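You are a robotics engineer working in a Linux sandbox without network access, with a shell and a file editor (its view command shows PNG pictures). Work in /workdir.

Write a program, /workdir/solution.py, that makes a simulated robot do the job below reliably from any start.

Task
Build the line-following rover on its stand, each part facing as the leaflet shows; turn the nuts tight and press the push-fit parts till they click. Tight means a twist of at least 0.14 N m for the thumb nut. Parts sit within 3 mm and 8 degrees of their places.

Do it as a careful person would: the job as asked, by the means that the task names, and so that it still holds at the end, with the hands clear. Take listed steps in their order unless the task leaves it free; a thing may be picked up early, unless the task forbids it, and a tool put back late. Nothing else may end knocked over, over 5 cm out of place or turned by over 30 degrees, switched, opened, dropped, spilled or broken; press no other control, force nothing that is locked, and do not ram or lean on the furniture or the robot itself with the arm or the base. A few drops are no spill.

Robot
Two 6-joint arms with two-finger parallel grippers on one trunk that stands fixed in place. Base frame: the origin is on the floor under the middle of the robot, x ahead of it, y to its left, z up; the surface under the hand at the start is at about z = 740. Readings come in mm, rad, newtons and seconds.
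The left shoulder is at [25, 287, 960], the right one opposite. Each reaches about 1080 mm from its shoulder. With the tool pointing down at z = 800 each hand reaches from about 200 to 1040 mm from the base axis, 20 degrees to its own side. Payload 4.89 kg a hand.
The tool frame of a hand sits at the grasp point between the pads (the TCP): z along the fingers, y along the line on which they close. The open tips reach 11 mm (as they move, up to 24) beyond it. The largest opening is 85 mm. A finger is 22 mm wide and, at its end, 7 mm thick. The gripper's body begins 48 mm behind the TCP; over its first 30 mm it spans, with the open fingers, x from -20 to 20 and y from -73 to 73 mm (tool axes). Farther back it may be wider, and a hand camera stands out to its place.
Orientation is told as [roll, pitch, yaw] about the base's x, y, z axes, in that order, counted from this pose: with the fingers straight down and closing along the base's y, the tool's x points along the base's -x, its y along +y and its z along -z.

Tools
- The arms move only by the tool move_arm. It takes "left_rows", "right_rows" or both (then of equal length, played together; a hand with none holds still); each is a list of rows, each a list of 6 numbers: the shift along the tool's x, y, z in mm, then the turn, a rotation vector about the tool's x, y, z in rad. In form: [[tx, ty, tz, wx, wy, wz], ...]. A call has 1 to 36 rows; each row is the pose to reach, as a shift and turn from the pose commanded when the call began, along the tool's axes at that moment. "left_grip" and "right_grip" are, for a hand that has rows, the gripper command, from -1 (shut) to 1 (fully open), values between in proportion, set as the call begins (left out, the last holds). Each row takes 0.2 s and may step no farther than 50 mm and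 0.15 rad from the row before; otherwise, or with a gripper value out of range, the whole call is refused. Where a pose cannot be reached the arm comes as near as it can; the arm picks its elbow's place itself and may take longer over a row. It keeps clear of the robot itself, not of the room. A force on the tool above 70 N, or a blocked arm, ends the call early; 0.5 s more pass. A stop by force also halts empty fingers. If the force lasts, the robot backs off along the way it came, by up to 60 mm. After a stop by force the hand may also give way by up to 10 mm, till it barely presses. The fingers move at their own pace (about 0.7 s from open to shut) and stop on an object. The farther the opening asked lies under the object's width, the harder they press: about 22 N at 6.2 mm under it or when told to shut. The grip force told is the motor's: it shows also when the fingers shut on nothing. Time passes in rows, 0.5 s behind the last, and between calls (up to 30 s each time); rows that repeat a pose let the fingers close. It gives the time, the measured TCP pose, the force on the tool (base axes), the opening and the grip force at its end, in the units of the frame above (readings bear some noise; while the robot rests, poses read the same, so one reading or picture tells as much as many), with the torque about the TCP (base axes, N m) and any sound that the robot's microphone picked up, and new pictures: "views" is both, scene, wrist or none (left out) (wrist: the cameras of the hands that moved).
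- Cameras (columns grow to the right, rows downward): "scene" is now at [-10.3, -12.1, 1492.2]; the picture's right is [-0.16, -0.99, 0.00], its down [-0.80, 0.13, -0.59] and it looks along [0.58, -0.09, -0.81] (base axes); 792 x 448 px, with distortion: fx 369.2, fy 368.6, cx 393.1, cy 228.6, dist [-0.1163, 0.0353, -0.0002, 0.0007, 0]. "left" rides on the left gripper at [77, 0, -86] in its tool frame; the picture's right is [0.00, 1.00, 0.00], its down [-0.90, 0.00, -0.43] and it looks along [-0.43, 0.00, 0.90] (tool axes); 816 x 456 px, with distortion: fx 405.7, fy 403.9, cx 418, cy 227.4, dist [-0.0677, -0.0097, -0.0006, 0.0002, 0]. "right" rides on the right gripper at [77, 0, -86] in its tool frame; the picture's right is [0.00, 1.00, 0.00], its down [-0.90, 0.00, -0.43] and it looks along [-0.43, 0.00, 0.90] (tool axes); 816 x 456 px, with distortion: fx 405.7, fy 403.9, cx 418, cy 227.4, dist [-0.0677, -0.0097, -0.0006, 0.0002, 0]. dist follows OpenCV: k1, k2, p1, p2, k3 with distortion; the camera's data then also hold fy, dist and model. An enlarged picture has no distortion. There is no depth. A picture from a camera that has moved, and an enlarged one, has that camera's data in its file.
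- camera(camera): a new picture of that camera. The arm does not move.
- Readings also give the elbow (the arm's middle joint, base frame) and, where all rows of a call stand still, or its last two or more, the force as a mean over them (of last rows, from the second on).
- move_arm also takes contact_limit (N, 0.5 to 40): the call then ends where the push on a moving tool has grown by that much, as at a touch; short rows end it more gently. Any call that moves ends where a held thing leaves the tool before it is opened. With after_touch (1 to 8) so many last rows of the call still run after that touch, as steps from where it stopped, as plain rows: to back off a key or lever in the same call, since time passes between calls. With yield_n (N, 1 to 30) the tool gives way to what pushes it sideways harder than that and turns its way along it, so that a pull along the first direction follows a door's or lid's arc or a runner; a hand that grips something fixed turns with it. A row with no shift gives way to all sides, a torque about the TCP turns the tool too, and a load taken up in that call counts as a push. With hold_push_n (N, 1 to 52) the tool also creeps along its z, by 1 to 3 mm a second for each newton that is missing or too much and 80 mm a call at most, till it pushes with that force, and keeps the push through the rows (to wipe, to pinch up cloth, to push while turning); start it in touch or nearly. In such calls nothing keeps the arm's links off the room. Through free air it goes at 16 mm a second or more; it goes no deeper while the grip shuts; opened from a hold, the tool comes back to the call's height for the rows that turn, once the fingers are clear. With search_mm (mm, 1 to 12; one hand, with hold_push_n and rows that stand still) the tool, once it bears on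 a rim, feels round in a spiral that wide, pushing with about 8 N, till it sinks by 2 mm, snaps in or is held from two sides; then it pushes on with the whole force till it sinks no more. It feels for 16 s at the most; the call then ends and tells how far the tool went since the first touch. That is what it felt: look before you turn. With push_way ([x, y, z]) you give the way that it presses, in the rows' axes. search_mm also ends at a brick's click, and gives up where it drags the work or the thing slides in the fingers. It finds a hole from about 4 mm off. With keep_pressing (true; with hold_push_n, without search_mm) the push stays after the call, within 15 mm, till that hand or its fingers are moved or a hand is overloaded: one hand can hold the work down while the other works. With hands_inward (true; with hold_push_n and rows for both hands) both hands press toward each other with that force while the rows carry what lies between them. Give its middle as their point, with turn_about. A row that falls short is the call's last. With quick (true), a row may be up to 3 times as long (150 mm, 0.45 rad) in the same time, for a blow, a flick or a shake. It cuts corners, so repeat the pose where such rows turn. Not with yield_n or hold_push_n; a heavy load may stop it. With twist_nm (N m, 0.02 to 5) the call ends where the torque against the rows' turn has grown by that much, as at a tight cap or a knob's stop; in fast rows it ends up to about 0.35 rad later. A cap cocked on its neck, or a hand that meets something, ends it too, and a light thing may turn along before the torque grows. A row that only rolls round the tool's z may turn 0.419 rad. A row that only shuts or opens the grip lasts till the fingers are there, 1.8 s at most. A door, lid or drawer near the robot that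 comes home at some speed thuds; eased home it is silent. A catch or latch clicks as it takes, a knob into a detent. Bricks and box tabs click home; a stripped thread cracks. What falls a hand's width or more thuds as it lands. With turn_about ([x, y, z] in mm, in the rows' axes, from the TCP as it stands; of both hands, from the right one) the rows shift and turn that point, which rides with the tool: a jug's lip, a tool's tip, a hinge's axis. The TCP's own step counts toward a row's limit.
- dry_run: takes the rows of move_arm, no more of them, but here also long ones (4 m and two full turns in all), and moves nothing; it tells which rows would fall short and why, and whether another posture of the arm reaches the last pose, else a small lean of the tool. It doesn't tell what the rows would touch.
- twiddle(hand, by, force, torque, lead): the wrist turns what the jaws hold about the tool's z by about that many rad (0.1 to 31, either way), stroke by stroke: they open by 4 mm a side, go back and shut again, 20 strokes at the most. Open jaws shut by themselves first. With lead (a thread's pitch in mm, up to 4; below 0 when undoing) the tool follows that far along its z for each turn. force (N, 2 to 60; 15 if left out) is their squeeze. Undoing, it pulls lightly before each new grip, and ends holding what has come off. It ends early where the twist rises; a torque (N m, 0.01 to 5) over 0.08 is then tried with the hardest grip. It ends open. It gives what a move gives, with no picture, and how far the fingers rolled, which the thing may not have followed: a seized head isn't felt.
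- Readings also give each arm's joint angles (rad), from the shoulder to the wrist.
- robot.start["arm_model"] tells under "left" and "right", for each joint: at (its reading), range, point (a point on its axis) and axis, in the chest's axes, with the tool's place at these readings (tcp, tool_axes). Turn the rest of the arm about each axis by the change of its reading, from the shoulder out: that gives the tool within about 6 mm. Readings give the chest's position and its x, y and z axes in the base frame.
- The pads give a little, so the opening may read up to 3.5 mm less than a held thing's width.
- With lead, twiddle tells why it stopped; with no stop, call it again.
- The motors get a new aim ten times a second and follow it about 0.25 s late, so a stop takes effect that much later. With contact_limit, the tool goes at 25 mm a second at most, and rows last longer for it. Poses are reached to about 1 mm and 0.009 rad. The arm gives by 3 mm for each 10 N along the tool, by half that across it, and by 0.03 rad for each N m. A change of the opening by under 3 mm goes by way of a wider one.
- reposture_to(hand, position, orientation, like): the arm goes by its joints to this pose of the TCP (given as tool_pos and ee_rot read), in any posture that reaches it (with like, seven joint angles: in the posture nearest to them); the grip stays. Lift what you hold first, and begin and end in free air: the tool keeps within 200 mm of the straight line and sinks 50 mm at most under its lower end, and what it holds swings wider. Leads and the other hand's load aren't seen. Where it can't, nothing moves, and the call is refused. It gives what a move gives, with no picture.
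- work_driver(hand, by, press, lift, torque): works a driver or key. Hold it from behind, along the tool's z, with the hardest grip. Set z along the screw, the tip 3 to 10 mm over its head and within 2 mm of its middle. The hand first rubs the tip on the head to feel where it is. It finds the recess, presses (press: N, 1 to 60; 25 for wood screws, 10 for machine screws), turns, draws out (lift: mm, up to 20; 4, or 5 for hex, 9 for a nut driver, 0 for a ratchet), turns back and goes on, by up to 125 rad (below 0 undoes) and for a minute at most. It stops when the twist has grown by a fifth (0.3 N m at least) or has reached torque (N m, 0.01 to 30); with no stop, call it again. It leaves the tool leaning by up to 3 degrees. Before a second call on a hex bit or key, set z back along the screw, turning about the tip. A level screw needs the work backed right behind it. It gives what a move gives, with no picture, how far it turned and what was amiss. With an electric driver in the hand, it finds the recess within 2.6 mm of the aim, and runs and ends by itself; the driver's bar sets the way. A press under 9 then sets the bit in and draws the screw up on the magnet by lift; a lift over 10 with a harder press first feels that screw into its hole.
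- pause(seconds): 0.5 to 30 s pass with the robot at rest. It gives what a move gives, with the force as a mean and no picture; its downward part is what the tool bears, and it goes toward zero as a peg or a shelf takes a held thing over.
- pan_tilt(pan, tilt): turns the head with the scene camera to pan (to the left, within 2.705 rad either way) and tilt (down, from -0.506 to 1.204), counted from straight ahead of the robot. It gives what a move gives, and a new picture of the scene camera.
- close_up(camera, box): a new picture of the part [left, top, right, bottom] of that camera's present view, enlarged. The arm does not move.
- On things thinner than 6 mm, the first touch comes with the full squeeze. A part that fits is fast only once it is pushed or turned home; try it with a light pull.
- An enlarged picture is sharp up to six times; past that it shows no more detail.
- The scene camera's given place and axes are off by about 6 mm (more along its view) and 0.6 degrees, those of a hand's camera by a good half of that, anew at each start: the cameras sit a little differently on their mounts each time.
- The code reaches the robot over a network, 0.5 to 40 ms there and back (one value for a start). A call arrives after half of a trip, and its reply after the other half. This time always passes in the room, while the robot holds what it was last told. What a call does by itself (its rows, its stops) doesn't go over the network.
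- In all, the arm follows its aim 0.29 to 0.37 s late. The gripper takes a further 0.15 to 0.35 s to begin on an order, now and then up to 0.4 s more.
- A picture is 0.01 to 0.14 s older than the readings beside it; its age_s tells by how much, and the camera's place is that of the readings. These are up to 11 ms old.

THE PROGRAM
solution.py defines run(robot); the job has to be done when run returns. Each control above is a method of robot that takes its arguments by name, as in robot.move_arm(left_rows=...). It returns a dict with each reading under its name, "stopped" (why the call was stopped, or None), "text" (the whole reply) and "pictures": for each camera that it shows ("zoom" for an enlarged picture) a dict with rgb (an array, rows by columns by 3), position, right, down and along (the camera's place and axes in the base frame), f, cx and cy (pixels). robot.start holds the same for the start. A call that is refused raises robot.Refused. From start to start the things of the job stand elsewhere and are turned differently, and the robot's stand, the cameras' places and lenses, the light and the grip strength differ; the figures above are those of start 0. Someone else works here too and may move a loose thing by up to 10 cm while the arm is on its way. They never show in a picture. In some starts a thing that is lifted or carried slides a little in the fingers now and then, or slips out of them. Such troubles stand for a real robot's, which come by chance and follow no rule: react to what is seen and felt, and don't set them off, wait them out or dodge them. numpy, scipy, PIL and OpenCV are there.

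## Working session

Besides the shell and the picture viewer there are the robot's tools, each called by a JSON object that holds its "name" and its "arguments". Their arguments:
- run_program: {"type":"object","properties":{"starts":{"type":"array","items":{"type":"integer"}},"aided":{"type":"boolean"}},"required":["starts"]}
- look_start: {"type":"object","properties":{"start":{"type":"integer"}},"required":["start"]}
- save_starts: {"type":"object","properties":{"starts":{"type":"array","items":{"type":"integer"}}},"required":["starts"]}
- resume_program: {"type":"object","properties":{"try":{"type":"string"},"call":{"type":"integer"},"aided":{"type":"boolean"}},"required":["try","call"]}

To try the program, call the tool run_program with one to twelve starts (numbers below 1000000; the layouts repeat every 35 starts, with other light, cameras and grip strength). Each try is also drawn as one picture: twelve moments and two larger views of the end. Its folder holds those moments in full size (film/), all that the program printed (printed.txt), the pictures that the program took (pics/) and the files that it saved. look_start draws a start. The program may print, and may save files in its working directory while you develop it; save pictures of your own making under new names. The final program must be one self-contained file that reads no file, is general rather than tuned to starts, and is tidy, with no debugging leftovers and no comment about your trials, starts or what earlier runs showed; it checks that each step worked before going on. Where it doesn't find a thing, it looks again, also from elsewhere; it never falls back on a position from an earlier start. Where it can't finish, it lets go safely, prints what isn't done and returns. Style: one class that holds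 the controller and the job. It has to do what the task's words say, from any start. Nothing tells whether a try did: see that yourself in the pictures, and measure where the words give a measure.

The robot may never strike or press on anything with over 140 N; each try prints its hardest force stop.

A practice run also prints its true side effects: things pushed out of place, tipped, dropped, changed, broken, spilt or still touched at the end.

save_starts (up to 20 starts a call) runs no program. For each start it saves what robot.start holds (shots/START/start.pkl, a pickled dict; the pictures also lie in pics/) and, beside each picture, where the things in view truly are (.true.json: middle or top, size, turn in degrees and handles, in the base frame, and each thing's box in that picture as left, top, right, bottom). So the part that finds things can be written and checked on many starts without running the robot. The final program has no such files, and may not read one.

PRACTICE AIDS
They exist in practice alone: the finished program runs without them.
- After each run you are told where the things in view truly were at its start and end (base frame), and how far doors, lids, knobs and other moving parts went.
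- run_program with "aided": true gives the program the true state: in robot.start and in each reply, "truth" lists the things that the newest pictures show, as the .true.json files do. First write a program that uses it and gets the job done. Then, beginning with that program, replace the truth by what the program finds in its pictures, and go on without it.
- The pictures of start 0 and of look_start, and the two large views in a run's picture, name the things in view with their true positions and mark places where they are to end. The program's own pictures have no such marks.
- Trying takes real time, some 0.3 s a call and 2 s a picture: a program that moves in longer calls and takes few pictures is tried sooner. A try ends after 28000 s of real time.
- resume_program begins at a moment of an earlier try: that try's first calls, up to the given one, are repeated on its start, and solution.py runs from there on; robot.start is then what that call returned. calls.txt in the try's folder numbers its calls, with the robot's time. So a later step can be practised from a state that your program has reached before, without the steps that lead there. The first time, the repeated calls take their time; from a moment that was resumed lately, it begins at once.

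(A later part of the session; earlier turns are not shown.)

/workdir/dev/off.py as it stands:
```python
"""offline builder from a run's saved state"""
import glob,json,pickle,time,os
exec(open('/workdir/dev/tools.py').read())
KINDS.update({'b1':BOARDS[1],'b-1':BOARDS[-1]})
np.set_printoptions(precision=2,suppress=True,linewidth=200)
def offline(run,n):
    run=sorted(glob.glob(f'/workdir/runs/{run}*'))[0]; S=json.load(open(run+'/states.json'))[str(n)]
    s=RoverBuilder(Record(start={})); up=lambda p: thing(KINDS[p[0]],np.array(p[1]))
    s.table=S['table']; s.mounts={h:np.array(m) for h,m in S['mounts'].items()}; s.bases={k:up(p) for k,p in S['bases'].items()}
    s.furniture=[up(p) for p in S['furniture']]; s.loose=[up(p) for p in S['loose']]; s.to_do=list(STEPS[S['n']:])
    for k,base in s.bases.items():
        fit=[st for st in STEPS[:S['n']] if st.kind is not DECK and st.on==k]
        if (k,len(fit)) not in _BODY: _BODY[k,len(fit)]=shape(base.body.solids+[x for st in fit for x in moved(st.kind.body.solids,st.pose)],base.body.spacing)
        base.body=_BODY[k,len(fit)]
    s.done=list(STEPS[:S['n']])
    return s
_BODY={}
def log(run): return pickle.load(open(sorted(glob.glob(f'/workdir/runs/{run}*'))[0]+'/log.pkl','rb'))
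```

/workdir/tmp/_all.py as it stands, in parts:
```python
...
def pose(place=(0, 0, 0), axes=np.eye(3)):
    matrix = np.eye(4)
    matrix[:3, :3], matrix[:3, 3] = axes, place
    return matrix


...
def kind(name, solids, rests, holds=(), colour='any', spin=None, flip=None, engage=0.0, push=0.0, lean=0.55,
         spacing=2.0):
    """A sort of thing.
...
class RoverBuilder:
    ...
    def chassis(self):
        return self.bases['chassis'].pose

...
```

{"name": "run_program", "arguments": {"starts": [80,86,90,91,92,93,95,96,97,120]}}

```text
start 80: the program ran to its end; ended at 2338 s after 967 calls; force stops 0; side effects: none; picture: runs/034_start80/film.png
truly, at the start (base frame, mm): long spacer middle [757.0, 106.0, 755.0], turned -150.0 degrees; long spacer middle [451.0, 74.0, 755.0], turned -50.0 degrees; long spacer middle [458.0, 275.0, 755.0], turned -149.0 degrees; long spacer middle [573.0, 337.0, 763.0], turned 116.0 degrees; top deck middle [772.0, 202.0, 760.0], turned 93.0 degrees; gear motor middle [903.0, 254.0, 751.0], turned 83.0 degrees; rover wheel middle [640.0, 145.0, 776.0], turned -177.0 degrees; line sensor middle [438.0, 144.0, 750.0], turned -94.0 degrees; gear motor middle [559.0, -448.0, 751.0], turned 133.0 degrees; rover wheel middle [640.0, -165.0, 776.0], turned -174.0 degrees; line sensor middle [476.0, -424.0, 750.0], turned -16.0 degrees; battery cell middle [484.0, 347.0, 757.0], turned -153.0 degrees; battery cell middle [643.0, 326.0, 757.0], turned 60.0 degrees; thumb nut middle [512.0, -227.0, 754.0], turned 68.0 degrees; thumb nut middle [733.0, -432.0, 746.0], turned 116.0 degrees; thumb nut middle [463.0, -228.0, 751.0], turned 91.0 degrees
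truly, at the end (base frame, mm): long spacer middle [582.0, -54.0, 787.0], turned -104.0 degrees; long spacer middle [582.0, 35.0, 787.0], turned 116.0 degrees; long spacer middle [657.0, -59.0, 787.0], turned -137.0 degrees; long spacer middle [658.0, 38.0, 787.0], turned 159.0 degrees; top deck middle [620.0, -10.0, 810.0], turned -91.0 degrees; gear motor middle [702.0, 33.0, 783.0], turned -90.0 degrees; rover wheel middle [714.0, 59.0, 783.0], turned 178.0 degrees; line sensor middle [552.0, 17.0, 782.0], turned -91.0 degrees; gear motor middle [701.0, -53.0, 783.0], turned -91.0 degrees; rover wheel middle [713.0, -80.0, 783.0], turned 179.0 degrees; line sensor middle [552.0, -35.0, 782.0], turned 90.0 degrees; battery cell middle [628.0, -27.0, 784.0], turned -90.0 degrees; battery cell middle [628.0, 7.0, 784.0], turned -90.0 degrees; thumb nut middle [582.0, 35.0, 812.0], turned 124.0 degrees; thumb nut middle [657.0, -59.0, 812.0], turned 2.0 degrees; thumb nut middle [658.0, 39.0, 812.0], turned -76.0 degrees
The rover is built.
real 2196 s; {'RELAY': 3, 'PROD': 4}

start 86: the program ran to its end; ended at 2247 s after 971 calls; force stops 0; side effects: none; picture: runs/034_start86/film.png
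truly, at the start (base frame, mm): long spacer middle [594.0, 214.0, 763.0], turned 138.0 degrees; long spacer middle [758.0, 239.0, 763.0], turned -24.0 degrees; long spacer middle [797.0, 94.0, 746.0], turned -91.0 degrees; long spacer middle [536.0, 141.0, 755.0], turned 111.0 degrees; top deck middle [928.0, 259.0, 755.0], turned 35.0 degrees; gear motor middle [700.0, 192.0, 759.0], turned -21.0 degrees; rover wheel middle [727.0, 93.0, 776.0], turned -180.0 degrees; line sensor middle [817.0, 242.0, 750.0], turned -85.0 degrees; gear motor middle [732.0, -462.0, 755.0], turned 161.0 degrees; rover wheel middle [740.0, -215.0, 776.0], turned -178.0 degrees; line sensor middle [702.0, -269.0, 758.0], turned 178.0 degrees; battery cell middle [584.0, -46.0, 749.0], turned -153.0 degrees; battery cell middle [576.0, 279.0, 757.0], turned -9.0 degrees; thumb nut middle [851.0, -229.0, 746.0], turned -11.0 degrees; thumb nut middle [860.0, -170.0, 746.0], turned -93.0 degrees; thumb nut middle [864.0, -357.0, 746.0], turned 115.0 degrees
truly, at the end (base frame, mm): long spacer middle [757.0, -110.0, 787.0], turned 167.0 degrees; long spacer middle [759.0, -12.0, 787.0], turned -134.0 degrees; long spacer middle [683.0, -16.0, 787.0], turned 30.0 degrees; long spacer middle [682.0, -103.0, 787.0], turned 75.0 degrees; top deck middle [720.0, -61.0, 810.0], turned -91.0 degrees; gear motor middle [803.0, -19.0, 783.0], turned -91.0 degrees; rover wheel middle [815.0, 8.0, 783.0], turned 178.0 degrees; line sensor middle [652.0, -85.0, 782.0], turned -91.0 degrees; gear motor middle [802.0, -105.0, 783.0], turned -91.0 degrees; rover wheel middle [813.0, -131.0, 783.0], turned 178.0 degrees; line sensor middle [653.0, -33.0, 782.0], turned 89.0 degrees; battery cell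 middle [729.0, -43.0, 783.0], turned -91.0 degrees; battery cell middle [728.0, -77.0, 784.0], turned -91.0 degrees; thumb nut middle [759.0, -12.0, 812.0], turned 91.0 degrees; thumb nut middle [682.0, -104.0, 812.0], turned 149.0 degrees; thumb nut middle [757.0, -110.0, 812.0], turned 13.0 degrees
The rover is built.
real 2155 s; {'RELAY': 2, 'PROD': 4}

start 90: the program ran to its end; ended at 2231 s after 922 calls; force stops 0; side effects: none; picture: runs/034_start90/film.png
truly, at the start (base frame, mm): long spacer middle [603.0, 344.0, 763.0], turned -50.0 degrees; long spacer middle [687.0, 242.0, 763.0], turned -123.0 degrees; long spacer middle [506.0, 380.0, 755.0], turned 11.0 degrees; long spacer middle [454.0, 336.0, 755.0], turned 49.0 degrees; top deck middle [824.0, 163.0, 760.0], turned -170.0 degrees; gear motor middle [713.0, 143.0, 755.0], turned -157.0 degrees; rover wheel middle [640.0, 145.0, 776.0], turned -175.0 degrees; line sensor middle [813.0, 261.0, 750.0], turned 47.0 degrees; gear motor middle [481.0, -178.0, 759.0], turned 23.0 degrees; rover wheel middle [640.0, -165.0, 776.0], turned -176.0 degrees; line sensor middle [542.0, -314.0, 758.0], turned -86.0 degrees; battery cell middle [459.0, -23.0, 749.0], turned -96.0 degrees; battery cell middle [738.0, 331.0, 749.0], turned -148.0 degrees; thumb nut middle [616.0, -224.0, 754.0], turned -177.0 degrees; thumb nut middle [436.0, -270.0, 746.0], turned 158.0 degrees; thumb nut middle [498.0, -273.0, 754.0], turned 85.0 degrees
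truly, at the end (base frame, mm): long spacer middle [582.0, -53.0, 787.0], turned -135.0 degrees; long spacer middle [582.0, 34.0, 787.0], turned -1.0 degrees; long spacer middle [657.0, -60.0, 787.0], turned -47.0 degrees; top deck middle [619.0, -10.0, 810.0], turned -90.0 degrees; gear motor middle [702.0, 32.0, 783.0], turned -91.0 degrees; rover wheel middle [715.0, 59.0, 783.0], turned 179.0 degrees; line sensor middle [552.0, -35.0, 782.0], turned 89.0 degrees; gear motor middle [701.0, -54.0, 783.0], turned -91.0 degrees; rover wheel middle [713.0, -80.0, 783.0], turned 179.0 degrees; line sensor middle [552.0, 17.0, 782.0], turned -90.0 degrees; battery cell middle [628.0, -27.0, 784.0], turned -91.0 degrees; thumb nut middle [582.0, 35.0, 812.0], turned -128.0 degrees; thumb nut middle [658.0, 39.0, 812.0], turned -165.0 degrees; thumb nut middle [581.0, -53.0, 812.0], turned -102.0 degrees; thumb nut middle [657.0, -59.0, 812.0], turned -73.0 degrees; control module middle [639.0, -10.0, 816.0], turned -90.0 degrees
The rover is built.
real 2112 s; {'FAILED': 1, 'HUNT': 1, 'RELAY': 1, 'PROD': 5}

start 91: the program ran to its end; ended at 2300 s after 962 calls; force stops 0; side effects: none; picture: runs/034_start91/film.png
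truly, at the start (base frame, mm): long spacer middle [607.0, 243.0, 763.0], turned 179.0 degrees; long spacer middle [764.0, 53.0, 755.0], turned -31.0 degrees; long spacer middle [574.0, 316.0, 763.0], turned 56.0 degrees; long spacer middle [685.0, 120.0, 763.0], turned -151.0 degrees; top deck middle [824.0, 151.0, 760.0], turned -23.0 degrees; gear motor middle [528.0, 116.0, 759.0], turned 34.0 degrees; rover wheel middle [647.0, 148.0, 776.0], turned -171.0 degrees; line sensor middle [466.0, 324.0, 758.0], turned -158.0 degrees; gear motor middle [489.0, -111.0, 751.0], turned 100.0 degrees; rover wheel middle [640.0, -165.0, 776.0], turned -177.0 degrees; line sensor middle [476.0, 30.0, 750.0], turned 86.0 degrees; battery cell middle [801.0, 343.0, 749.0], turned 32.0 degrees; battery cell middle [588.0, 353.0, 757.0], turned 94.0 degrees; thumb nut middle [609.0, -249.0, 754.0], turned -47.0 degrees; thumb nut middle [435.0, -208.0, 746.0], turned -13.0 degrees; thumb nut middle [676.0, -102.0, 746.0], turned -99.0 degrees
truly, at the end (base frame, mm): long spacer middle [658.0, 39.0, 787.0], turned -170.0 degrees; long spacer middle [582.0, -54.0, 787.0], turned -120.0 degrees; long spacer middle [658.0, -59.0, 787.0], turned 95.0 degrees; long spacer middle [582.0, 34.0, 787.0], turned -41.0 degrees; top deck middle [620.0, -11.0, 810.0], turned -90.0 degrees; gear motor middle [702.0, 32.0, 783.0], turned -90.0 degrees; rover wheel middle [714.0, 59.0, 783.0], turned 179.0 degrees; line sensor middle [552.0, -36.0, 782.0], turned 90.0 degrees; gear motor middle [702.0, -54.0, 783.0], turned -90.0 degrees; rover wheel middle [714.0, -80.0, 783.0], turned 5.0 degrees; line sensor middle [552.0, 16.0, 782.0], turned 89.0 degrees; battery cell middle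 [628.0, -27.0, 784.0], turned -2.0 degrees; battery cell middle [628.0, 7.0, 783.0], turned -90.0 degrees; thumb nut middle [582.0, -54.0, 812.0], turned -127.0 degrees; thumb nut middle [658.0, 38.0, 812.0], turned 7.0 degrees; thumb nut middle [582.0, 34.0, 812.0], turned 4.0 degrees
The rover is built.
real 2112 s; {'FAILED': 1, 'HUNT': 1, 'LOST': 1, 'RELAY': 1, 'PROD': 4}

start 92: the program ran to its end; ended at 2414 s after 1021 calls; force stops 0; side effects: none; picture: runs/034_start92/film.png
truly, at the start (base frame, mm): long spacer middle [533.0, 472.0, 763.0], turned 9.0 degrees; long spacer middle [442.0, 272.0, 763.0], turned -171.0 degrees; long spacer middle [449.0, 460.0, 763.0], turned -100.0 degrees; long spacer middle [682.0, 241.0, 755.0], turned -94.0 degrees; top deck middle [758.0, 387.0, 760.0], turned -9.0 degrees; gear motor middle [387.0, 346.0, 751.0], turned 162.0 degrees; rover wheel middle [590.0, 295.0, 776.0], turned -173.0 degrees; line sensor middle [596.0, 426.0, 758.0], turned 103.0 degrees; gear motor middle [655.0, -100.0, 757.0], turned 138.0 degrees; rover wheel middle [590.0, -15.0, 776.0], turned -175.0 degrees; line sensor middle [403.0, 202.0, 750.0], turned -33.0 degrees; battery cell middle [697.0, 502.0, 749.0], turned -67.0 degrees; battery cell middle [633.0, 367.0, 757.0], turned -3.0 degrees; thumb nut middle [427.0, -50.0, 754.0], turned -105.0 degrees; thumb nut middle [428.0, 136.0, 746.0], turned 171.0 degrees; thumb nut middle [658.0, -159.0, 750.0], turned -85.0 degrees
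truly, at the end (base frame, mm): long spacer middle [609.0, 189.0, 787.0], turned 18.0 degrees; long spacer middle [533.0, 184.0, 787.0], turned -20.0 degrees; long spacer middle [608.0, 91.0, 787.0], turned -119.0 degrees; long spacer middle [532.0, 96.0, 787.0], turned 146.0 degrees; top deck middle [571.0, 140.0, 810.0], turned -91.0 degrees; gear motor middle [653.0, 182.0, 783.0], turned -91.0 degrees; rover wheel middle [665.0, 209.0, 783.0], turned 175.0 degrees; line sensor middle [502.0, 115.0, 782.0], turned 89.0 degrees; gear motor middle [652.0, 96.0, 783.0], turned -91.0 degrees; rover wheel middle [663.0, 70.0, 783.0], turned 178.0 degrees; line sensor middle [503.0, 167.0, 782.0], turned 89.0 degrees; battery cell middle [578.0, 123.0, 784.0], turned -91.0 degrees; battery cell middle [579.0, 157.0, 784.0], turned -91.0 degrees; thumb nut middle [609.0, 189.0, 812.0], turned -47.0 degrees; thumb nut middle [533.0, 185.0, 812.0], turned -94.0 degrees; thumb nut middle [608.0, 91.0, 812.0], turned -112.0 degrees
The rover is built.
real 2293 s; {'RELAY': 3, 'PROD': 5}

start 93: the program ran to its end; ended at 2176 s after 996 calls; force stops 0; side effects: none; picture: runs/034_start93/film.png
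truly, at the start (base frame, mm): long spacer middle [844.0, 114.0, 763.0], turned -128.0 degrees; long spacer middle [923.0, 7.0, 755.0], turned 0.0 degrees; long spacer middle [918.0, 72.0, 755.0], turned -116.0 degrees; long spacer middle [736.0, 128.0, 763.0], turned 95.0 degrees; top deck middle [963.0, 312.0, 754.0], turned -46.0 degrees; gear motor middle [633.0, 60.0, 751.0], turned 116.0 degrees; rover wheel middle [790.0, 145.0, 776.0], turned -177.0 degrees; line sensor middle [856.0, 258.0, 754.0], turned 77.0 degrees; gear motor middle [795.0, -427.0, 751.0], turned -113.0 degrees; rover wheel middle [790.0, -165.0, 776.0], turned -177.0 degrees; line sensor middle [762.0, -100.0, 750.0], turned -37.0 degrees; battery cell middle [630.0, 322.0, 757.0], turned 52.0 degrees; battery cell middle [613.0, 380.0, 749.0], turned -89.0 degrees; thumb nut middle [928.0, -389.0, 746.0], turned -57.0 degrees; thumb nut middle [888.0, -305.0, 746.0], turned -150.0 degrees; thumb nut middle [884.0, -170.0, 746.0], turned 121.0 degrees
truly, at the end (base frame, mm): long spacer middle [809.0, 38.0, 787.0], turned -79.0 degrees; long spacer middle [732.0, -54.0, 787.0], turned -112.0 degrees; long spacer middle [808.0, -60.0, 787.0], turned -21.0 degrees; long spacer middle [732.0, 33.0, 787.0], turned -115.0 degrees; top deck middle [770.0, -11.0, 810.0], turned -90.0 degrees; gear motor middle [853.0, 32.0, 783.0], turned -91.0 degrees; rover wheel middle [865.0, 58.0, 783.0], turned 179.0 degrees; line sensor middle [702.0, -36.0, 782.0], turned 90.0 degrees; gear motor middle [852.0, -54.0, 783.0], turned -90.0 degrees; rover wheel middle [864.0, -81.0, 783.0], turned 0.0 degrees; line sensor middle [703.0, 16.0, 782.0], turned -91.0 degrees; battery cell middle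 [778.0, 7.0, 784.0], turned -91.0 degrees; battery cell middle [778.0, -27.0, 784.0], turned -91.0 degrees; thumb nut middle [808.0, -60.0, 812.0], turned -31.0 degrees; thumb nut middle [809.0, 38.0, 812.0], turned -76.0 degrees; thumb nut middle [733.0, 34.0, 812.0], turned 177.0 degrees
The rover is built.
real 2099 s; {'PROD': 4}

start 95: the program ran to its end; ended at 3000 s after 1386 calls; force stops 0; side effects: none; picture: runs/034_start95/film.png
truly, at the start (base frame, mm): long spacer middle [825.0, 410.0, 755.0], turned -121.0 degrees; long spacer middle [580.0, 90.0, 755.0], turned -101.0 degrees; long spacer middle [549.0, 397.0, 755.0], turned -113.0 degrees; long spacer middle [738.0, 177.0, 755.0], turned -31.0 degrees; top deck middle [936.0, 287.0, 757.0], turned 101.0 degrees; gear motor middle [701.0, 448.0, 759.0], turned 90.0 degrees; rover wheel middle [740.0, 245.0, 776.0], turned -175.0 degrees; line sensor middle [699.0, 381.0, 758.0], turned -10.0 degrees; gear motor middle [621.0, -17.0, 757.0], turned -150.0 degrees; rover wheel middle [740.0, -65.0, 776.0], turned -175.0 degrees; line sensor middle [619.0, -339.0, 750.0], turned 58.0 degrees; battery cell middle [584.0, 320.0, 757.0], turned 135.0 degrees; battery cell middle [680.0, 312.0, 757.0], turned 27.0 degrees; thumb nut middle [687.0, -83.0, 754.0], turned 82.0 degrees; thumb nut middle [678.0, 6.0, 746.0], turned 169.0 degrees; thumb nut middle [793.0, -331.0, 746.0], turned -5.0 degrees
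truly, at the end (base frame, mm): long spacer middle [758.0, 139.0, 787.0], turned -53.0 degrees; long spacer middle [682.0, 46.0, 787.0], turned -115.0 degrees; long spacer middle [758.0, 41.0, 787.0], turned -127.0 degrees; long spacer middle [682.0, 134.0, 787.0], turned 79.0 degrees; top deck middle [721.0, 90.0, 810.0], turned -90.0 degrees; gear motor middle [802.0, 133.0, 783.0], turned -90.0 degrees; rover wheel middle [814.0, 160.0, 783.0], turned 0.0 degrees; line sensor middle [652.0, 116.0, 782.0], turned -90.0 degrees; gear motor middle [802.0, 47.0, 783.0], turned -90.0 degrees; rover wheel middle [815.0, 21.0, 783.0], turned 2.0 degrees; line sensor middle [652.0, 64.0, 782.0], turned 91.0 degrees; battery cell middle [728.0, 73.0, 784.0], turned -89.0 degrees; battery cell middle [728.0, 107.0, 784.0], turned -90.0 degrees; thumb nut middle [687.0, -83.0, 754.0], turned 82.0 degrees; thumb nut middle [682.0, 134.0, 812.0], turned -13.0 degrees; thumb nut middle [758.0, 139.0, 812.0], turned 16.0 degrees
failed 16 thumb nut
The rover is built.
real 2605 s; {'FAILED': 1, 'HUNT': 2, 'PROD': 4}

start 96: the program ran to its end; ended at 2115 s after 912 calls; force stops 0; side effects: none; picture: runs/034_start96/film.png
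truly, at the start (base frame, mm): long spacer middle [515.0, -98.0, 755.0], turned 178.0 degrees; long spacer middle [704.0, 110.0, 755.0], turned -82.0 degrees; long spacer middle [672.0, 284.0, 755.0], turned -87.0 degrees; long spacer middle [608.0, 256.0, 763.0], turned -106.0 degrees; top deck middle [832.0, 191.0, 757.0], turned -51.0 degrees; gear motor middle [751.0, 350.0, 751.0], turned 57.0 degrees; rover wheel middle [590.0, 145.0, 776.0], turned -176.0 degrees; line sensor middle [680.0, 352.0, 750.0], turned 71.0 degrees; gear motor middle [433.0, -212.0, 759.0], turned -46.0 degrees; rover wheel middle [590.0, -165.0, 776.0], turned -174.0 degrees; line sensor middle [698.0, -405.0, 750.0], turned 166.0 degrees; battery cell middle [613.0, 83.0, 749.0], turned 71.0 degrees; battery cell middle [542.0, 263.0, 757.0], turned 169.0 degrees; thumb nut middle [725.0, -342.0, 746.0], turned 79.0 degrees; thumb nut middle [463.0, -267.0, 754.0], turned -130.0 degrees; thumb nut middle [473.0, -462.0, 746.0], turned 82.0 degrees
truly, at the end (base frame, mm): long spacer middle [532.0, 33.0, 787.0], turned -27.0 degrees; long spacer middle [533.0, -54.0, 787.0], turned 168.0 degrees; long spacer middle [608.0, -59.0, 787.0], turned -24.0 degrees; long spacer middle [607.0, 39.0, 787.0], turned 158.0 degrees; top deck middle [570.0, -10.0, 810.0], turned -89.0 degrees; gear motor middle [652.0, 33.0, 783.0], turned -89.0 degrees; rover wheel middle [663.0, 60.0, 783.0], turned -180.0 degrees; line sensor middle [502.0, 15.0, 782.0], turned 90.0 degrees; gear motor middle [652.0, -53.0, 783.0], turned -90.0 degrees; rover wheel middle [665.0, -79.0, 783.0], turned 2.0 degrees; line sensor middle [502.0, -37.0, 782.0], turned -89.0 degrees; battery cell middle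 [578.0, 7.0, 784.0], turned -89.0 degrees; battery cell middle [578.0, -27.0, 783.0], turned -90.0 degrees; thumb nut middle [608.0, 39.0, 812.0], turned 37.0 degrees; thumb nut middle [532.0, 33.0, 812.0], turned -70.0 degrees; thumb nut middle [609.0, -59.0, 812.0], turned -52.0 degrees
The rover is built.
real 2015 s; {'RELAY': 2, 'PROD': 4, 'AWKWARD': 1, 'ASIDE': 1}

start 97: the program ran to its end; ended at 4593 s after 2057 calls; force stops 0; side effects: none; picture: runs/034_start97/film.png
truly, at the start (base frame, mm): long spacer middle [533.0, 129.0, 763.0], turned 79.0 degrees; long spacer middle [627.0, 290.0, 763.0], turned 29.0 degrees; long spacer middle [791.0, 249.0, 755.0], turned -27.0 degrees; long spacer middle [636.0, 135.0, 763.0], turned -86.0 degrees; top deck middle [881.0, 127.0, 757.0], turned -93.0 degrees; gear motor middle [525.0, 19.0, 751.0], turned -112.0 degrees; rover wheel middle [690.0, 95.0, 776.0], turned -173.0 degrees; line sensor middle [507.0, 311.0, 750.0], turned -82.0 degrees; gear motor middle [803.0, -176.0, 751.0], turned -95.0 degrees; rover wheel middle [690.0, -215.0, 776.0], turned -176.0 degrees; line sensor middle [506.0, -234.0, 750.0], turned 51.0 degrees; battery cell middle [773.0, 32.0, 749.0], turned -86.0 degrees; battery cell middle [897.0, 238.0, 749.0], turned 22.0 degrees; thumb nut middle [554.0, -388.0, 754.0], turned 94.0 degrees; thumb nut middle [569.0, -289.0, 754.0], turned 157.0 degrees; thumb nut middle [690.0, -164.0, 746.0], turned -15.0 degrees
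truly, at the end (base frame, mm): long spacer middle [632.0, -103.0, 787.0], turned -111.0 degrees; long spacer middle [709.0, -12.0, 787.0], turned 109.0 degrees; long spacer middle [791.0, 249.0, 755.0], turned -27.0 degrees; long spacer middle [633.0, -16.0, 787.0], turned -90.0 degrees; top deck middle [670.0, -61.0, 810.0], turned -91.0 degrees; gear motor middle [753.0, -18.0, 783.0], turned -92.0 degrees; rover wheel middle [766.0, 8.0, 783.0], turned 178.0 degrees; line sensor middle [602.0, -85.0, 782.0], turned 89.0 degrees; gear motor middle [752.0, -104.0, 783.0], turned -91.0 degrees; rover wheel middle [763.0, -131.0, 783.0], turned 178.0 degrees; line sensor middle [603.0, -33.0, 782.0], turned 88.0 degrees; battery cell middle [678.0, -77.0, 784.0], turned -91.0 degrees; battery cell middle [679.0, -43.0, 784.0], turned -91.0 degrees; thumb nut middle [707.0, -110.0, 812.0], turned 63.0 degrees; thumb nut middle [632.0, -103.0, 812.0], turned 27.0 degrees; thumb nut middle [633.0, -15.0, 812.0], turned -169.0 degrees
failed 11 spacer
The rover is built.
real 3838 s; {'FAILED': 5, 'HUNT': 5, 'pop': 3, 'RELAY': 2, 'PROD': 12, 'AWKWARD': 1}

start 120: the program ran to its end; ended at 2404 s after 949 calls; force stops 0; side effects: none; picture: runs/034_start120/film.png
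truly, at the start (base frame, mm): long spacer middle [734.0, 254.0, 763.0], turned -34.0 degrees; long spacer middle [860.0, 225.0, 755.0], turned -56.0 degrees; long spacer middle [974.0, 201.0, 755.0], turned 52.0 degrees; long spacer middle [834.0, 75.0, 746.0], turned -80.0 degrees; top deck middle [1012.0, 90.0, 755.0], turned -175.0 degrees; gear motor middle [569.0, -11.0, 751.0], turned -44.0 degrees; rover wheel middle [762.0, 83.0, 776.0], turned -180.0 degrees; line sensor middle [620.0, 300.0, 758.0], turned 47.0 degrees; gear motor middle [745.0, -161.0, 755.0], turned 102.0 degrees; rover wheel middle [740.0, -215.0, 776.0], turned -177.0 degrees; line sensor middle [682.0, -473.0, 750.0], turned 166.0 degrees; battery cell middle [536.0, 151.0, 749.0], turned 47.0 degrees; battery cell middle [658.0, 289.0, 757.0], turned -173.0 degrees; thumb nut middle [734.0, -486.0, 746.0], turned 173.0 degrees; thumb nut middle [760.0, -418.0, 754.0], turned -17.0 degrees; thumb nut middle [842.0, -406.0, 746.0], turned -11.0 degrees
truly, at the end (base frame, mm): long spacer middle [681.0, -103.0, 787.0], turned -151.0 degrees; long spacer middle [759.0, -12.0, 787.0], turned 1.0 degrees; long spacer middle [757.0, -109.0, 787.0], turned 55.0 degrees; long spacer middle [683.0, -16.0, 787.0], turned 54.0 degrees; top deck middle [721.0, -60.0, 810.0], turned -91.0 degrees; gear motor middle [803.0, -18.0, 783.0], turned -91.0 degrees; rover wheel middle [815.0, 9.0, 783.0], turned 178.0 degrees; line sensor middle [652.0, -33.0, 782.0], turned 89.0 degrees; gear motor middle [802.0, -104.0, 783.0], turned -91.0 degrees; rover wheel middle [813.0, -130.0, 783.0], turned 179.0 degrees; line sensor middle [652.0, -85.0, 782.0], turned 89.0 degrees; battery cell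 middle [728.0, -43.0, 784.0], turned -91.0 degrees; battery cell middle [728.0, -77.0, 784.0], turned -91.0 degrees; thumb nut middle [757.0, -109.0, 812.0], turned 155.0 degrees; thumb nut middle [683.0, -15.0, 812.0], turned 24.0 degrees; thumb nut middle [759.0, -11.0, 812.0], turned 71.0 degrees
The rover is built.
real 2298 s; {'RELAY': 5, 'PROD': 4, 'AWKWARD': 1}
```

```bash
cd /workdir; grep -l "^failed" runs/03[2-4]*/printed.txt; head -1 runs/034_start95/trace.txt | cut -c1-600; awk '/== 13/,/== 17/' runs/034_start95/trace.txt | grep -v "adv\|aim\|twid" | cut -c1-260
```

```text
runs/034_start95/printed.txt
runs/034_start97/printed.txt
[ 289s c72] chassis [735.   90.2 772. ] z[-0.  0.  1.] x[1. 0. 0.] [('left', array([ 1.65, -0.36, -1.93,  0.07, -0.29,  0.36])), ('right', array([ 3.44,  3.06, -2.31, -0.32, -0.28, -0.04]))] missing {} weak [('spacer', np.float64(0.29)), ('thumb nut', np.float64(0.23))]
[ 937s c603] == 13 thumb nut
[ 984s c649]  album 22 123
[ 995s c656]  locate thumb nut True [677.7   5.7 746.7] z[-0.01 -0.01  1.  ] x[ 0.98 -0.17  0.01] moved [1.17 0.16] views [145, 146] share 0.69 
[ 996s c656]  plan  left w 21 open 34 cost 0.0 take z [ 0.01  0.01 -1.  ] goal [681.2 135.  838.2] z[ 0. -0. -1.] x[ 0.26 -0.97  0.  ] spare 185
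[1003s c663]  take w 21.0 [-0.59  0.   -0.13  0.21  0.21 -0.01] view 147
[1203s c700]  tighten owed 0 [ 0.   0.8 -0. ]
[1206s c704]  seated view 149 [-0.13  0.22 -0.1   0.6   0.76  0.  ] share 0.64 owed 0 base [-0.29 -0.34 -0.04  0.09  0.06 -0.39]
[1206s c704] == 14 thumb nut
[1219s c713]  locate thumb nut False [ 608.4 -204.9  756.2] z[ 1.   -0.02 -0.03] x[ 0.02 -0.08  1.  ] moved [3.15 3.11] views [150, 151, 152] share -0.08 
[1228s c720]   places [[687, -94, 752], [610, -206, 752], [680, -204, 752], [752, -79, 752], [757, -51, 752]]
[1248s c725]  locate thumb nut True [687.2 -82.7 754.3] z[ 0.01 -0.01  1.  ] x[ 1.    0.02 -0.01] moved [11.11  0.02] views [156, 157] share 0.62 
[1258s c733]  locate thumb nut False [ 611.9 -206.4  753. ] z[-0.99 -0.01 -0.15] x[-0.15  0.15  0.98] moved [2.44 1.72] views [158, 159, 160] share -0.08 
[1258s c733]   follow 3 views (153, 155) doubtful [] missing 1
[1309s c781]   places [[678, 6, 752], [698, 128, 814], [683, 118, 813], [770, 583, 752], [668, 158, 752]]
[1341s c791]  locate thumb nut False [681.3  24.1 750.9] z[ 0.01 -0.96  0.28] x[0.21 0.28 0.94] moved [18.88  1.29] views [183, 184, 185] share -0.26 
[1349s c796]  locate thumb nut True [681.7 134.9 812.7] z[0. 0. 1.] x[ 1.    0.03 -0.  ] moved [17.33  0.  ] views [186, 187] share 0.49 
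[1349s c796]   follow 22 views (161, 182) doubtful [] missing 1
[1398s c842]   places [[610, -204, 752], [680, -204, 752], [583, 211, 752], [753, -79, 752], [735, -79, 752]]
[1431s c849]  locate thumb nut False [ 612.5 -204.4  752.4] z[-0.95  0.03 -0.32] x[-0.3  -0.48  0.83] moved [2.48 1.9 ] views [210, 211, 212] share -0.08 
[1441s c856]  locate thumb nut False [ 680.4 -205.   750.9] z[-0.13  0.13  0.98] x[0.99 0.09 0.12] moved [1.32 0.19] views [213, 214, 215] share -0.06 
[1441s c856]   follow 22 views (188, 209) doubtful [] missing 1
[1510s c904]   places [[678, -204, 752], [610, -197, 752], [410, 428, 752], [740, -79, 752], [688, -89, 752]]
[1532s c912]  locate thumb nut False [ 392.7 -443.5  748.5] z[-0.5  -0.41  0.76] x[0.47 0.61 0.64] moved [17.83  1.73] views [238, 239, 240] share -0.59 
[1563s c922]  locate thumb nut False [769.9  52.3 764. ] z[ 0.2  -0.82  0.54] x[-0.22  0.5   0.83] moved [20.54  2.28] views [241, 242, 243] share 0.0 
[1586s c933]  locate thumb nut False [ 393.1 -441.2  751.5] z[ 0.61 -0.73 -0.31] x[ 0.29 -0.16  0.94] moved [18.13  0.43] views [244, 245, 246] share -0.42 
[1596s c940]  locate thumb nut False [ 680.2 -205.3  750.9] z[0.14 0.19 0.97] x[ 0.99  0.03 -0.15] moved [2.95 0.24] views [247, 248, 249] share -0.05 
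[1607s c948]  locate thumb nut False [ 612.7 -204.4  753.8] z[-0.99  0.01  0.16] x[ 0.16 -0.2   0.97] moved [8.14 1.41] views [250, 251, 252] share -0.09 
[1607s c948]   follow 22 views (216, 237) doubtful [] missing 1
[1607s c948]  HUNT thumb nut [ 611.46 -204.35  755.63] missing 1 []
[1613s c953]  locate thumb nut True [ 865.4 -285.   746.6] z[ 0. -0.  1.] x[ 0.99 -0.16 -0.  ] moved [0.47 0.06] views [253, 254] share 0.61 
[1613s c953]  plan  right w 21 open 34 cost 0.0 take z [-0.  0. -1.] goal [681.1  46.7 838.3] z[ 0. -0. -1.] x[ 0.01  1.   -0.  ] spare 109
[1618s c958]  take w 20.9 [ 0.04  0.    0.05 -0.05  0.12  0.11] view 255
[1818s c988]  tighten owed 0 [ 0.2 -0.2 -0.1]
[1821s c992]  seated view 257 [-0.19  0.09 -0.03 -0.68  0.9   0.  ] share 0.77 owed 0 base [ 0.69 -1.14 -0.12 -0.02  0.16 -0.33]
[1821s c992] == 15 thumb nut
[1826s c997]  locate thumb nut True [ 793.6 -331.4  746.6] z[0.01 0.   1.  ] x[ 0.99 -0.1  -0.01] moved [0.56 0.18] views [258, 259] share 0.73 
[1827s c997]  plan  right w 21 open 34 cost 0.0 take z [-0.01 -0.   -1.  ] goal [758.6 138.5 838.1] z[-0.  0. -1.] x[-0.51 -0.86  0.  ] spare 186
[1834s c1005]  take w 20.4 [ 0.24  0.    0.44 -0.19  0.16  0.1 ] view 260
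[2085s c1038]  tighten owed 0 [-0.5  0.6 -1.6]
[2088s c1042]  seated view 262 [-0.02 -0.35 -0.07 -1.63  0.27  0.  ] share 0.68 owed 0 base [-0.68  0.62  0.07  0.05  0.04  0.19]
[2088s c1042] == 16 thumb nut
[2105s c1051]   places [[688, -90, 752], [625, 192, 752], [780, 208, 752], [735, -83, 752], [750, -55, 752]]
[2134s c1057]  locate thumb nut True [687.3 -82.7 754.4] z[ 0.01 -0.01  1.  ] x[ 1.   -0.09 -0.01] moved [7.8  0.01] views [266, 267] share 0.66 
[2157s c1067]  locate thumb nut False [641.7 193.6 749.8] z[ 1.    0.03 -0.03] x[0.03 0.   1.  ] moved [16.52  1.6 ] views [268, 269, 270] share -0.54 
[2157s c1067]   follow 3 views (263, 265) doubtful [] missing 1
[2220s c1114]   places [[792, -329, 752], [865, -281, 752], [677, 4, 752], [682, 116, 814], [842, -480, 752]]
[2239s c1121]  locate thumb nut True [681.8  47.2 812.5] z[-0.07 -0.02  1.  ] x[ 0.97 -0.23  0.06] moved [8.65 0.7 ] views [293, 294] share 0.5 
[2255s c1126]  locate thumb nut True [681.6  47.1 813. ] z[-0.05 -0.03  1.  ] x[ 0.98 -0.18  0.04] moved [8.2  0.72] views [295, 296] share 0.55 
[2268s c1134]  locate thumb nut False [ 804.3 -314.7  749.8] z[0.93 0.36 0.1 ] x[-0.19  0.23  0.95] moved [18.56  1.47] views [297, 298, 299] share -0.71 
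[2277s c1141]  locate thumb nut False [ 851.2 -268.4  751.7] z[-0.73  0.68 -0.01] x[-0.03 -0.01  1.  ] moved [18.79  1.58] views [300, 301, 302] share -0.71 
[2277s c1141]   follow 22 views (271, 292) doubtful [] missing 1
[2334s c1188]   places [[610, -206, 752], [680, -204, 752], [752, -79, 752], [582, 209, 752], [687, -91, 752]]
[2354s c1196]  locate thumb nut False [ 612.8 -204.5  754. ] z[-0.99  0.02  0.16] x[ 0.15 -0.2   0.97] moved [3.93 2.98] views [325, 326, 327] share -0.1 
[2376s c1203]  locate thumb nut False [ 680.1 -205.2  751.2] z[0.13 0.22 0.97] x[ 0.99 -0.11 -0.11] moved [1.68 0.26] views [328, 329, 330] share -0.04 
[2376s c1203]   follow 22 views (303, 324) doubtful [] missing 1
[2425s c1251]   places [[677, -204, 752], [607, -199, 752], [412, 419, 752], [685, -91, 752], [752, -76, 752]]
[2440s c1259]  locate thumb nut False [ 403.9 -447.6  749.3] z[-0.46 -0.47  0.75] x[0.52 0.54 0.66] moved [18.43  1.54] views [353, 354, 355] share -0.59 
[2460s c1267]  locate thumb nut False [ 429.3 -439.1  751.2] z[-1.  0. -0.] x[-0.   -0.29  0.96] moved [15.71  0.64] views [356, 357, 358] share -0.61 
[2470s c1275]  locate thumb nut False [ 397.8 -453.2  751.8] z[ 0.51 -0.58 -0.64] x[ 0.57 -0.34  0.75] moved [18.7   0.69] views [359, 360, 361] share -0.42 
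[2479s c1282]  locate thumb nut False [ 680.  -205.2  750.9] z[0.15 0.18 0.97] x[ 0.98  0.08 -0.17] moved [3.16 0.23] views [362, 363, 364] share -0.04 
[2488s c1290]  locate thumb nut False [ 612.6 -204.5  754.9] z[-0.99  0.01 -0.17] x[-0.16  0.24  0.96] moved [8.32 1.74] views [365, 366, 367] share -0.12 
[2488s c1290]   follow 22 views (331, 352) doubtful [] missing 1
[2488s c1290]  HUNT thumb nut [757.09  41.64 812.61] missing 1 []
[2488s c1290] STEP FAILED
[2488s c1290] == 17 controller
```

```bash
cd /workdir; head -1 runs/034_start97/trace.txt | cut -c1-600; grep -n "==\|FAILED\|HUNT\|pop" runs/034_start97/trace.txt | cut -c1-220
```

```text
[ 318s c72] chassis [685.  -60.  771.7] z[-0.  0.  1.] x[ 1. -0. -0.] [('left', array([ 3.63,  1.35, -2.62, -0.17, -0.22,  0.15])), ('right', array([-1.75, -2.21,  2.66, -0.28, -0.08, -0.  ]))] missing {'cell': 2, 'line sensor': 1, 'spacer': 1} weak [('deck', np.float64(0.24)), ('wheel', np.float64(0.26)), ('spacer', np.float64(0.27)), ('spacer', np.float64(0.27)), ('spacer', np.float64(0.25)), ('thumb nut', np.float64(0.21))]
2:[ 318s c72] == 0 red motor
11:[ 363s c98] == 1 blue motor
19:[ 405s c128] == 2 wheel
37:[ 531s c228]    adv 2.7 [-1.1 14.7  0.7] 14.2:-0(0,0,1)!touch 13.9:0(-1,-0,2) 13.1:1 12.6:0!pop!touch [-0.5 12.6  1.1] F [-0.2, 0.3, 0.1] w 54.6
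38:[ 531s c228]  INSERT FAILED
48:[ 581s c268]    adv 2.7 [ 0.9 14.6  0.9] 11.7:1(-0,0,3)!touch 11.6:3 11.6:2 9.9:1!pop [0.6 9.9 1.2] F [-1.2, 0.4, -0.3] w 54.9
49:[ 581s c268]  INSERT FAILED
67:[ 684s c359]    adv 2.7 [ 1.1 14.3  0.6] 11.9:-0!touch 12.0:-0 11.0:2 10.8:3 9.5:2!pop [1.9 9.5 0.2] F [0.1, 0.1, 0.5] w 54.7
68:[ 684s c359]  INSERT FAILED
88:[ 792s c455] == 3 wheel
100:[ 837s c493] == 4 cell
117:[1084s c667]  HUNT cell [677.77 -42.5  783.09] missing 1 [('[897.  238.  748.3] z[0.58 0.24 0.78] x[-0.38  0.92  0.  ]', np.float64(0.18), '')]
125:[1141s c717] == 5 cell
142:[1418s c902]  HUNT cell [678.16 -76.45 782.84] missing 0 [('[771.9  35.4 748.7] z[-0.02  0.23  0.97] x[ 1.    0.08 -0.  ]', np.float64(0.14), '')]
158:[1524s c967] == 6 line sensor
166:[1564s c992] == 7 line sensor
180:[1763s c1138]  HUNT line sensor [602.04 -86.24 782.25] missing 0 [('[507.2 310.7 749.9] z[-0.01 -0.01  1.  ] x[0.99 0.15 0.01]', np.float64(0.26), '')]
184:[1774s c1149]  TAKE FAILED w 28.9 False view 311
195:[1941s c1278]  HUNT line sensor [506.85 310.76 749.88] missing 0 [('[492.5 284.2 749.6] z[0.01 0.   1.  ] x[-0.99 -0.14  0.01]', np.float64(0.27), '')]
203:[1976s c1305] == 8 spacer
212:[2116s c1389] == 9 spacer
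220:[2187s c1423] == 10 spacer
228:[2249s c1458] == 11 spacer
249:[2625s c1706]  HUNT spacer [ 707.87 -109.14  787.63] missing 1 []
250:[2625s c1706] STEP FAILED
251:[2625s c1706] == 12 deck
259:[2682s c1740] == 13 thumb nut
272:[2963s c1831] == 14 thumb nut
285:[3275s c1883] == 15 thumb nut
297:[3515s c1928] == 16 thumb nut
309:[3739s c1978] == 17 controller
317:[3775s c2009] == 18 sonar
325:[3806s c2032] == 19 mast
```

```bash
cd /workdir; cat > tmp/s3.py <<'E'
exec(open('/workdir/dev/off.py').read())
for run,n in (('034_start95',0),('034_start95',14),('034_start97',0)):
    s=offline(run,n); print(run,n,s.chassis[:3,3])
    for t in s.furniture+s.loose: print('  ',t.kind.name,t.pose[:3,3],t.pose[:3,0])
E
python tmp/s3.py; python - <<'E'
import glob,cv2,numpy as np
ims=[]
for r in ('95','97'):
    fs=[f for f in sorted(glob.glob(f'/workdir/runs/034_start{r}/pics/0*zoom.png'))]
    ims+=[cv2.resize(cv2.imread(fs[i]),(532,298)) for i in (2,11,13,14,26,28)]
cv2.imwrite('/workdir/tmp/m.png',np.vstack([np.hstack(ims[i:i+3]) for i in range(0,len(ims),3)]))
E
```

```text
034_start95 0 [734.97  90.15 771.96]
   leaflet [987.86 -31.62 874.12] [ 0.86  0.08 -0.5 ]
   leaflet foot [987.86 -31.62 739.96] [1.  0.1 0. ]
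   stand [734.97  90.15 771.96] [1. 0. 0.]
   spares [734.97  90.15 771.96] [1. 0. 0.]
   next places [734.97  90.15 771.96] [1. 0. 0.]
   board [684.88 335.21 747.93] [1. 0. 0.]
   board [ 644.01 -154.77  747.96] [ 1.  0. -0.]
   deck rest [870.61 294.79 745.78] [ 0.98  0.21 -0.  ]
   deck [935.61 287.15 753.18] [-0.96 -0.2   0.19]
   controller [ 762.17 -190.54  758.03] [-0.75  0.66 -0.  ]
   red motor [701.02 448.46 759.08] [-1.   -0.   -0.01]
   blue motor [621.51 -17.34 758.06] [ 0.52 -0.83  0.19]
   sonar [584.72 140.26 765.33] [0.52 0.85 0.  ]
   wheel [739.81 -65.61 775.59] [ 0.96 -0.    0.26]
   wheel [739.8  245.78 775.25] [-1.   -0.   -0.01]
   cell [680.03 312.18 756.57] [-0.45  0.89  0.02]
   cell [584.02 320.34 756.5 ] [-0.71 -0.7  -0.  ]
   mast [ 596.29 -282.82  788.24] [ 0.99  0.13 -0.  ]
   line sensor [ 619.4  -338.73  750.2 ] [-0.86  0.51 -0.02]
   line sensor [698.08 380.29 760.28] [ 0.18  0.97 -0.15]
   thumb nut [ 793.99 -331.3   746.93] [0.99 0.02 0.13]
   thumb nut [ 865.61 -284.88  746.95] [ 1.   -0.02  0.05]
   thumb nut [677.06   6.23 747.47] [ 0.99  0.04 -0.11]
   spacer [548.74 396.78 755.39] [ 1.    0.02 -0.  ]
   spacer [579.59  89.93 755.11] [ 1.    0.04 -0.01]
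   spacer [738.1  177.33 755.7 ] [ 1.   -0.01  0.02]
   spacer [825.06 410.5  755.66] [ 1.   -0.02  0.01]
   thumb nut [ 611.46 -204.35  755.63] [-0.01 -0.29  0.96]
034_start95 14 [734.51  90.28 772.61]
   leaflet [987.86 -31.62 874.12] [ 0.86  0.08 -0.5 ]
   leaflet foot [987.86 -31.62 739.96] [1.  0.1 0. ]
   stand [734.97  90.15 771.96] [1. 0. 0.]
   spares [734.97  90.15 771.96] [1. 0. 0.]
   next places [734.97  90.15 771.96] [1. 0. 0.]
   board [684.88 335.21 747.93] [1. 0. 0.]
   board [ 644.01 -154.77  747.96] [ 1.  0. -0.]
   deck rest [870.63 294.69 745.77] [ 0.98  0.21 -0.  ]
   controller [ 762.17 -190.54  758.03] [-0.75  0.66 -0.  ]
   sonar [584.72 140.26 765.33] [0.52 0.85 0.  ]
   mast [ 596.29 -282.82  788.24] [ 0.99  0.13 -0.  ]
   thumb nut [ 793.99 -331.3   746.93] [0.99 0.02 0.13]
   thumb nut [ 865.61 -284.88  746.95] [ 1.   -0.02  0.05]
   thumb nut [ 611.46 -204.35  755.63] [-0.01 -0.29  0.96]
034_start97 0 [685.04 -59.98 771.71]
   leaflet [ 963.55 -170.02  874.11] [ 0.86 -0.09 -0.5 ]
   leaflet foot [ 963.55 -170.02  739.71] [ 0.99 -0.11  0.  ]
   stand [685.04 -59.98 771.71] [ 1. -0. -0.]
   spares [685.04 -59.98 771.71] [ 1. -0. -0.]
   next places [685.04 -59.98 771.71] [ 1. -0. -0.]
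   board [704.38 185.13 747.71] [1. 0. 0.]
   board [ 634.66 -304.7   747.71] [ 1.  0. -0.]
   deck [878.22 127.23 748.22] [ 1.   -0.05 -0.02]
   controller [ 724.85 -412.87  758.  ] [-0.72  0.69 -0.01]
   red motor [524.28  19.33 751.18] [ 0.93 -0.37 -0.01]
   blue motor [ 802.81 -174.85  751.75] [ 1.   -0.08 -0.  ]
   sonar [ 813.75 -445.83  763.91] [-0.66  0.75 -0.05]
   wheel [ 689.58 -216.36  774.9 ] [-1.    0.    0.06]
   wheel [689.48  96.65 775.59] [-0.99  0.   -0.17]
   mast [521.56 -45.57 780.47] [ 1.    0.09 -0.  ]
   line sensor [ 505.93 -233.81  750.47] [-0.78  0.63  0.01]
   thumb nut [ 490.26 -327.    746.86] [1.   0.03 0.03]
   thumb nut [ 553.67 -387.19  755.55] [ 1.   -0.03 -0.  ]
   spacer [635.71 134.98 762.97] [ 1.    0.02 -0.  ]
   spacer [532.51 129.14 762.72] [ 1.    0.   -0.02]
   spacer [626.75 290.19 762.84] [ 1.    0.02 -0.01]
   thumb nut [ 568.36 -288.51  755.19] [ 1.    0.04 -0.08]
   thumb nut [ 689.31 -163.32  747.21] [1.   0.08 0.02]
```

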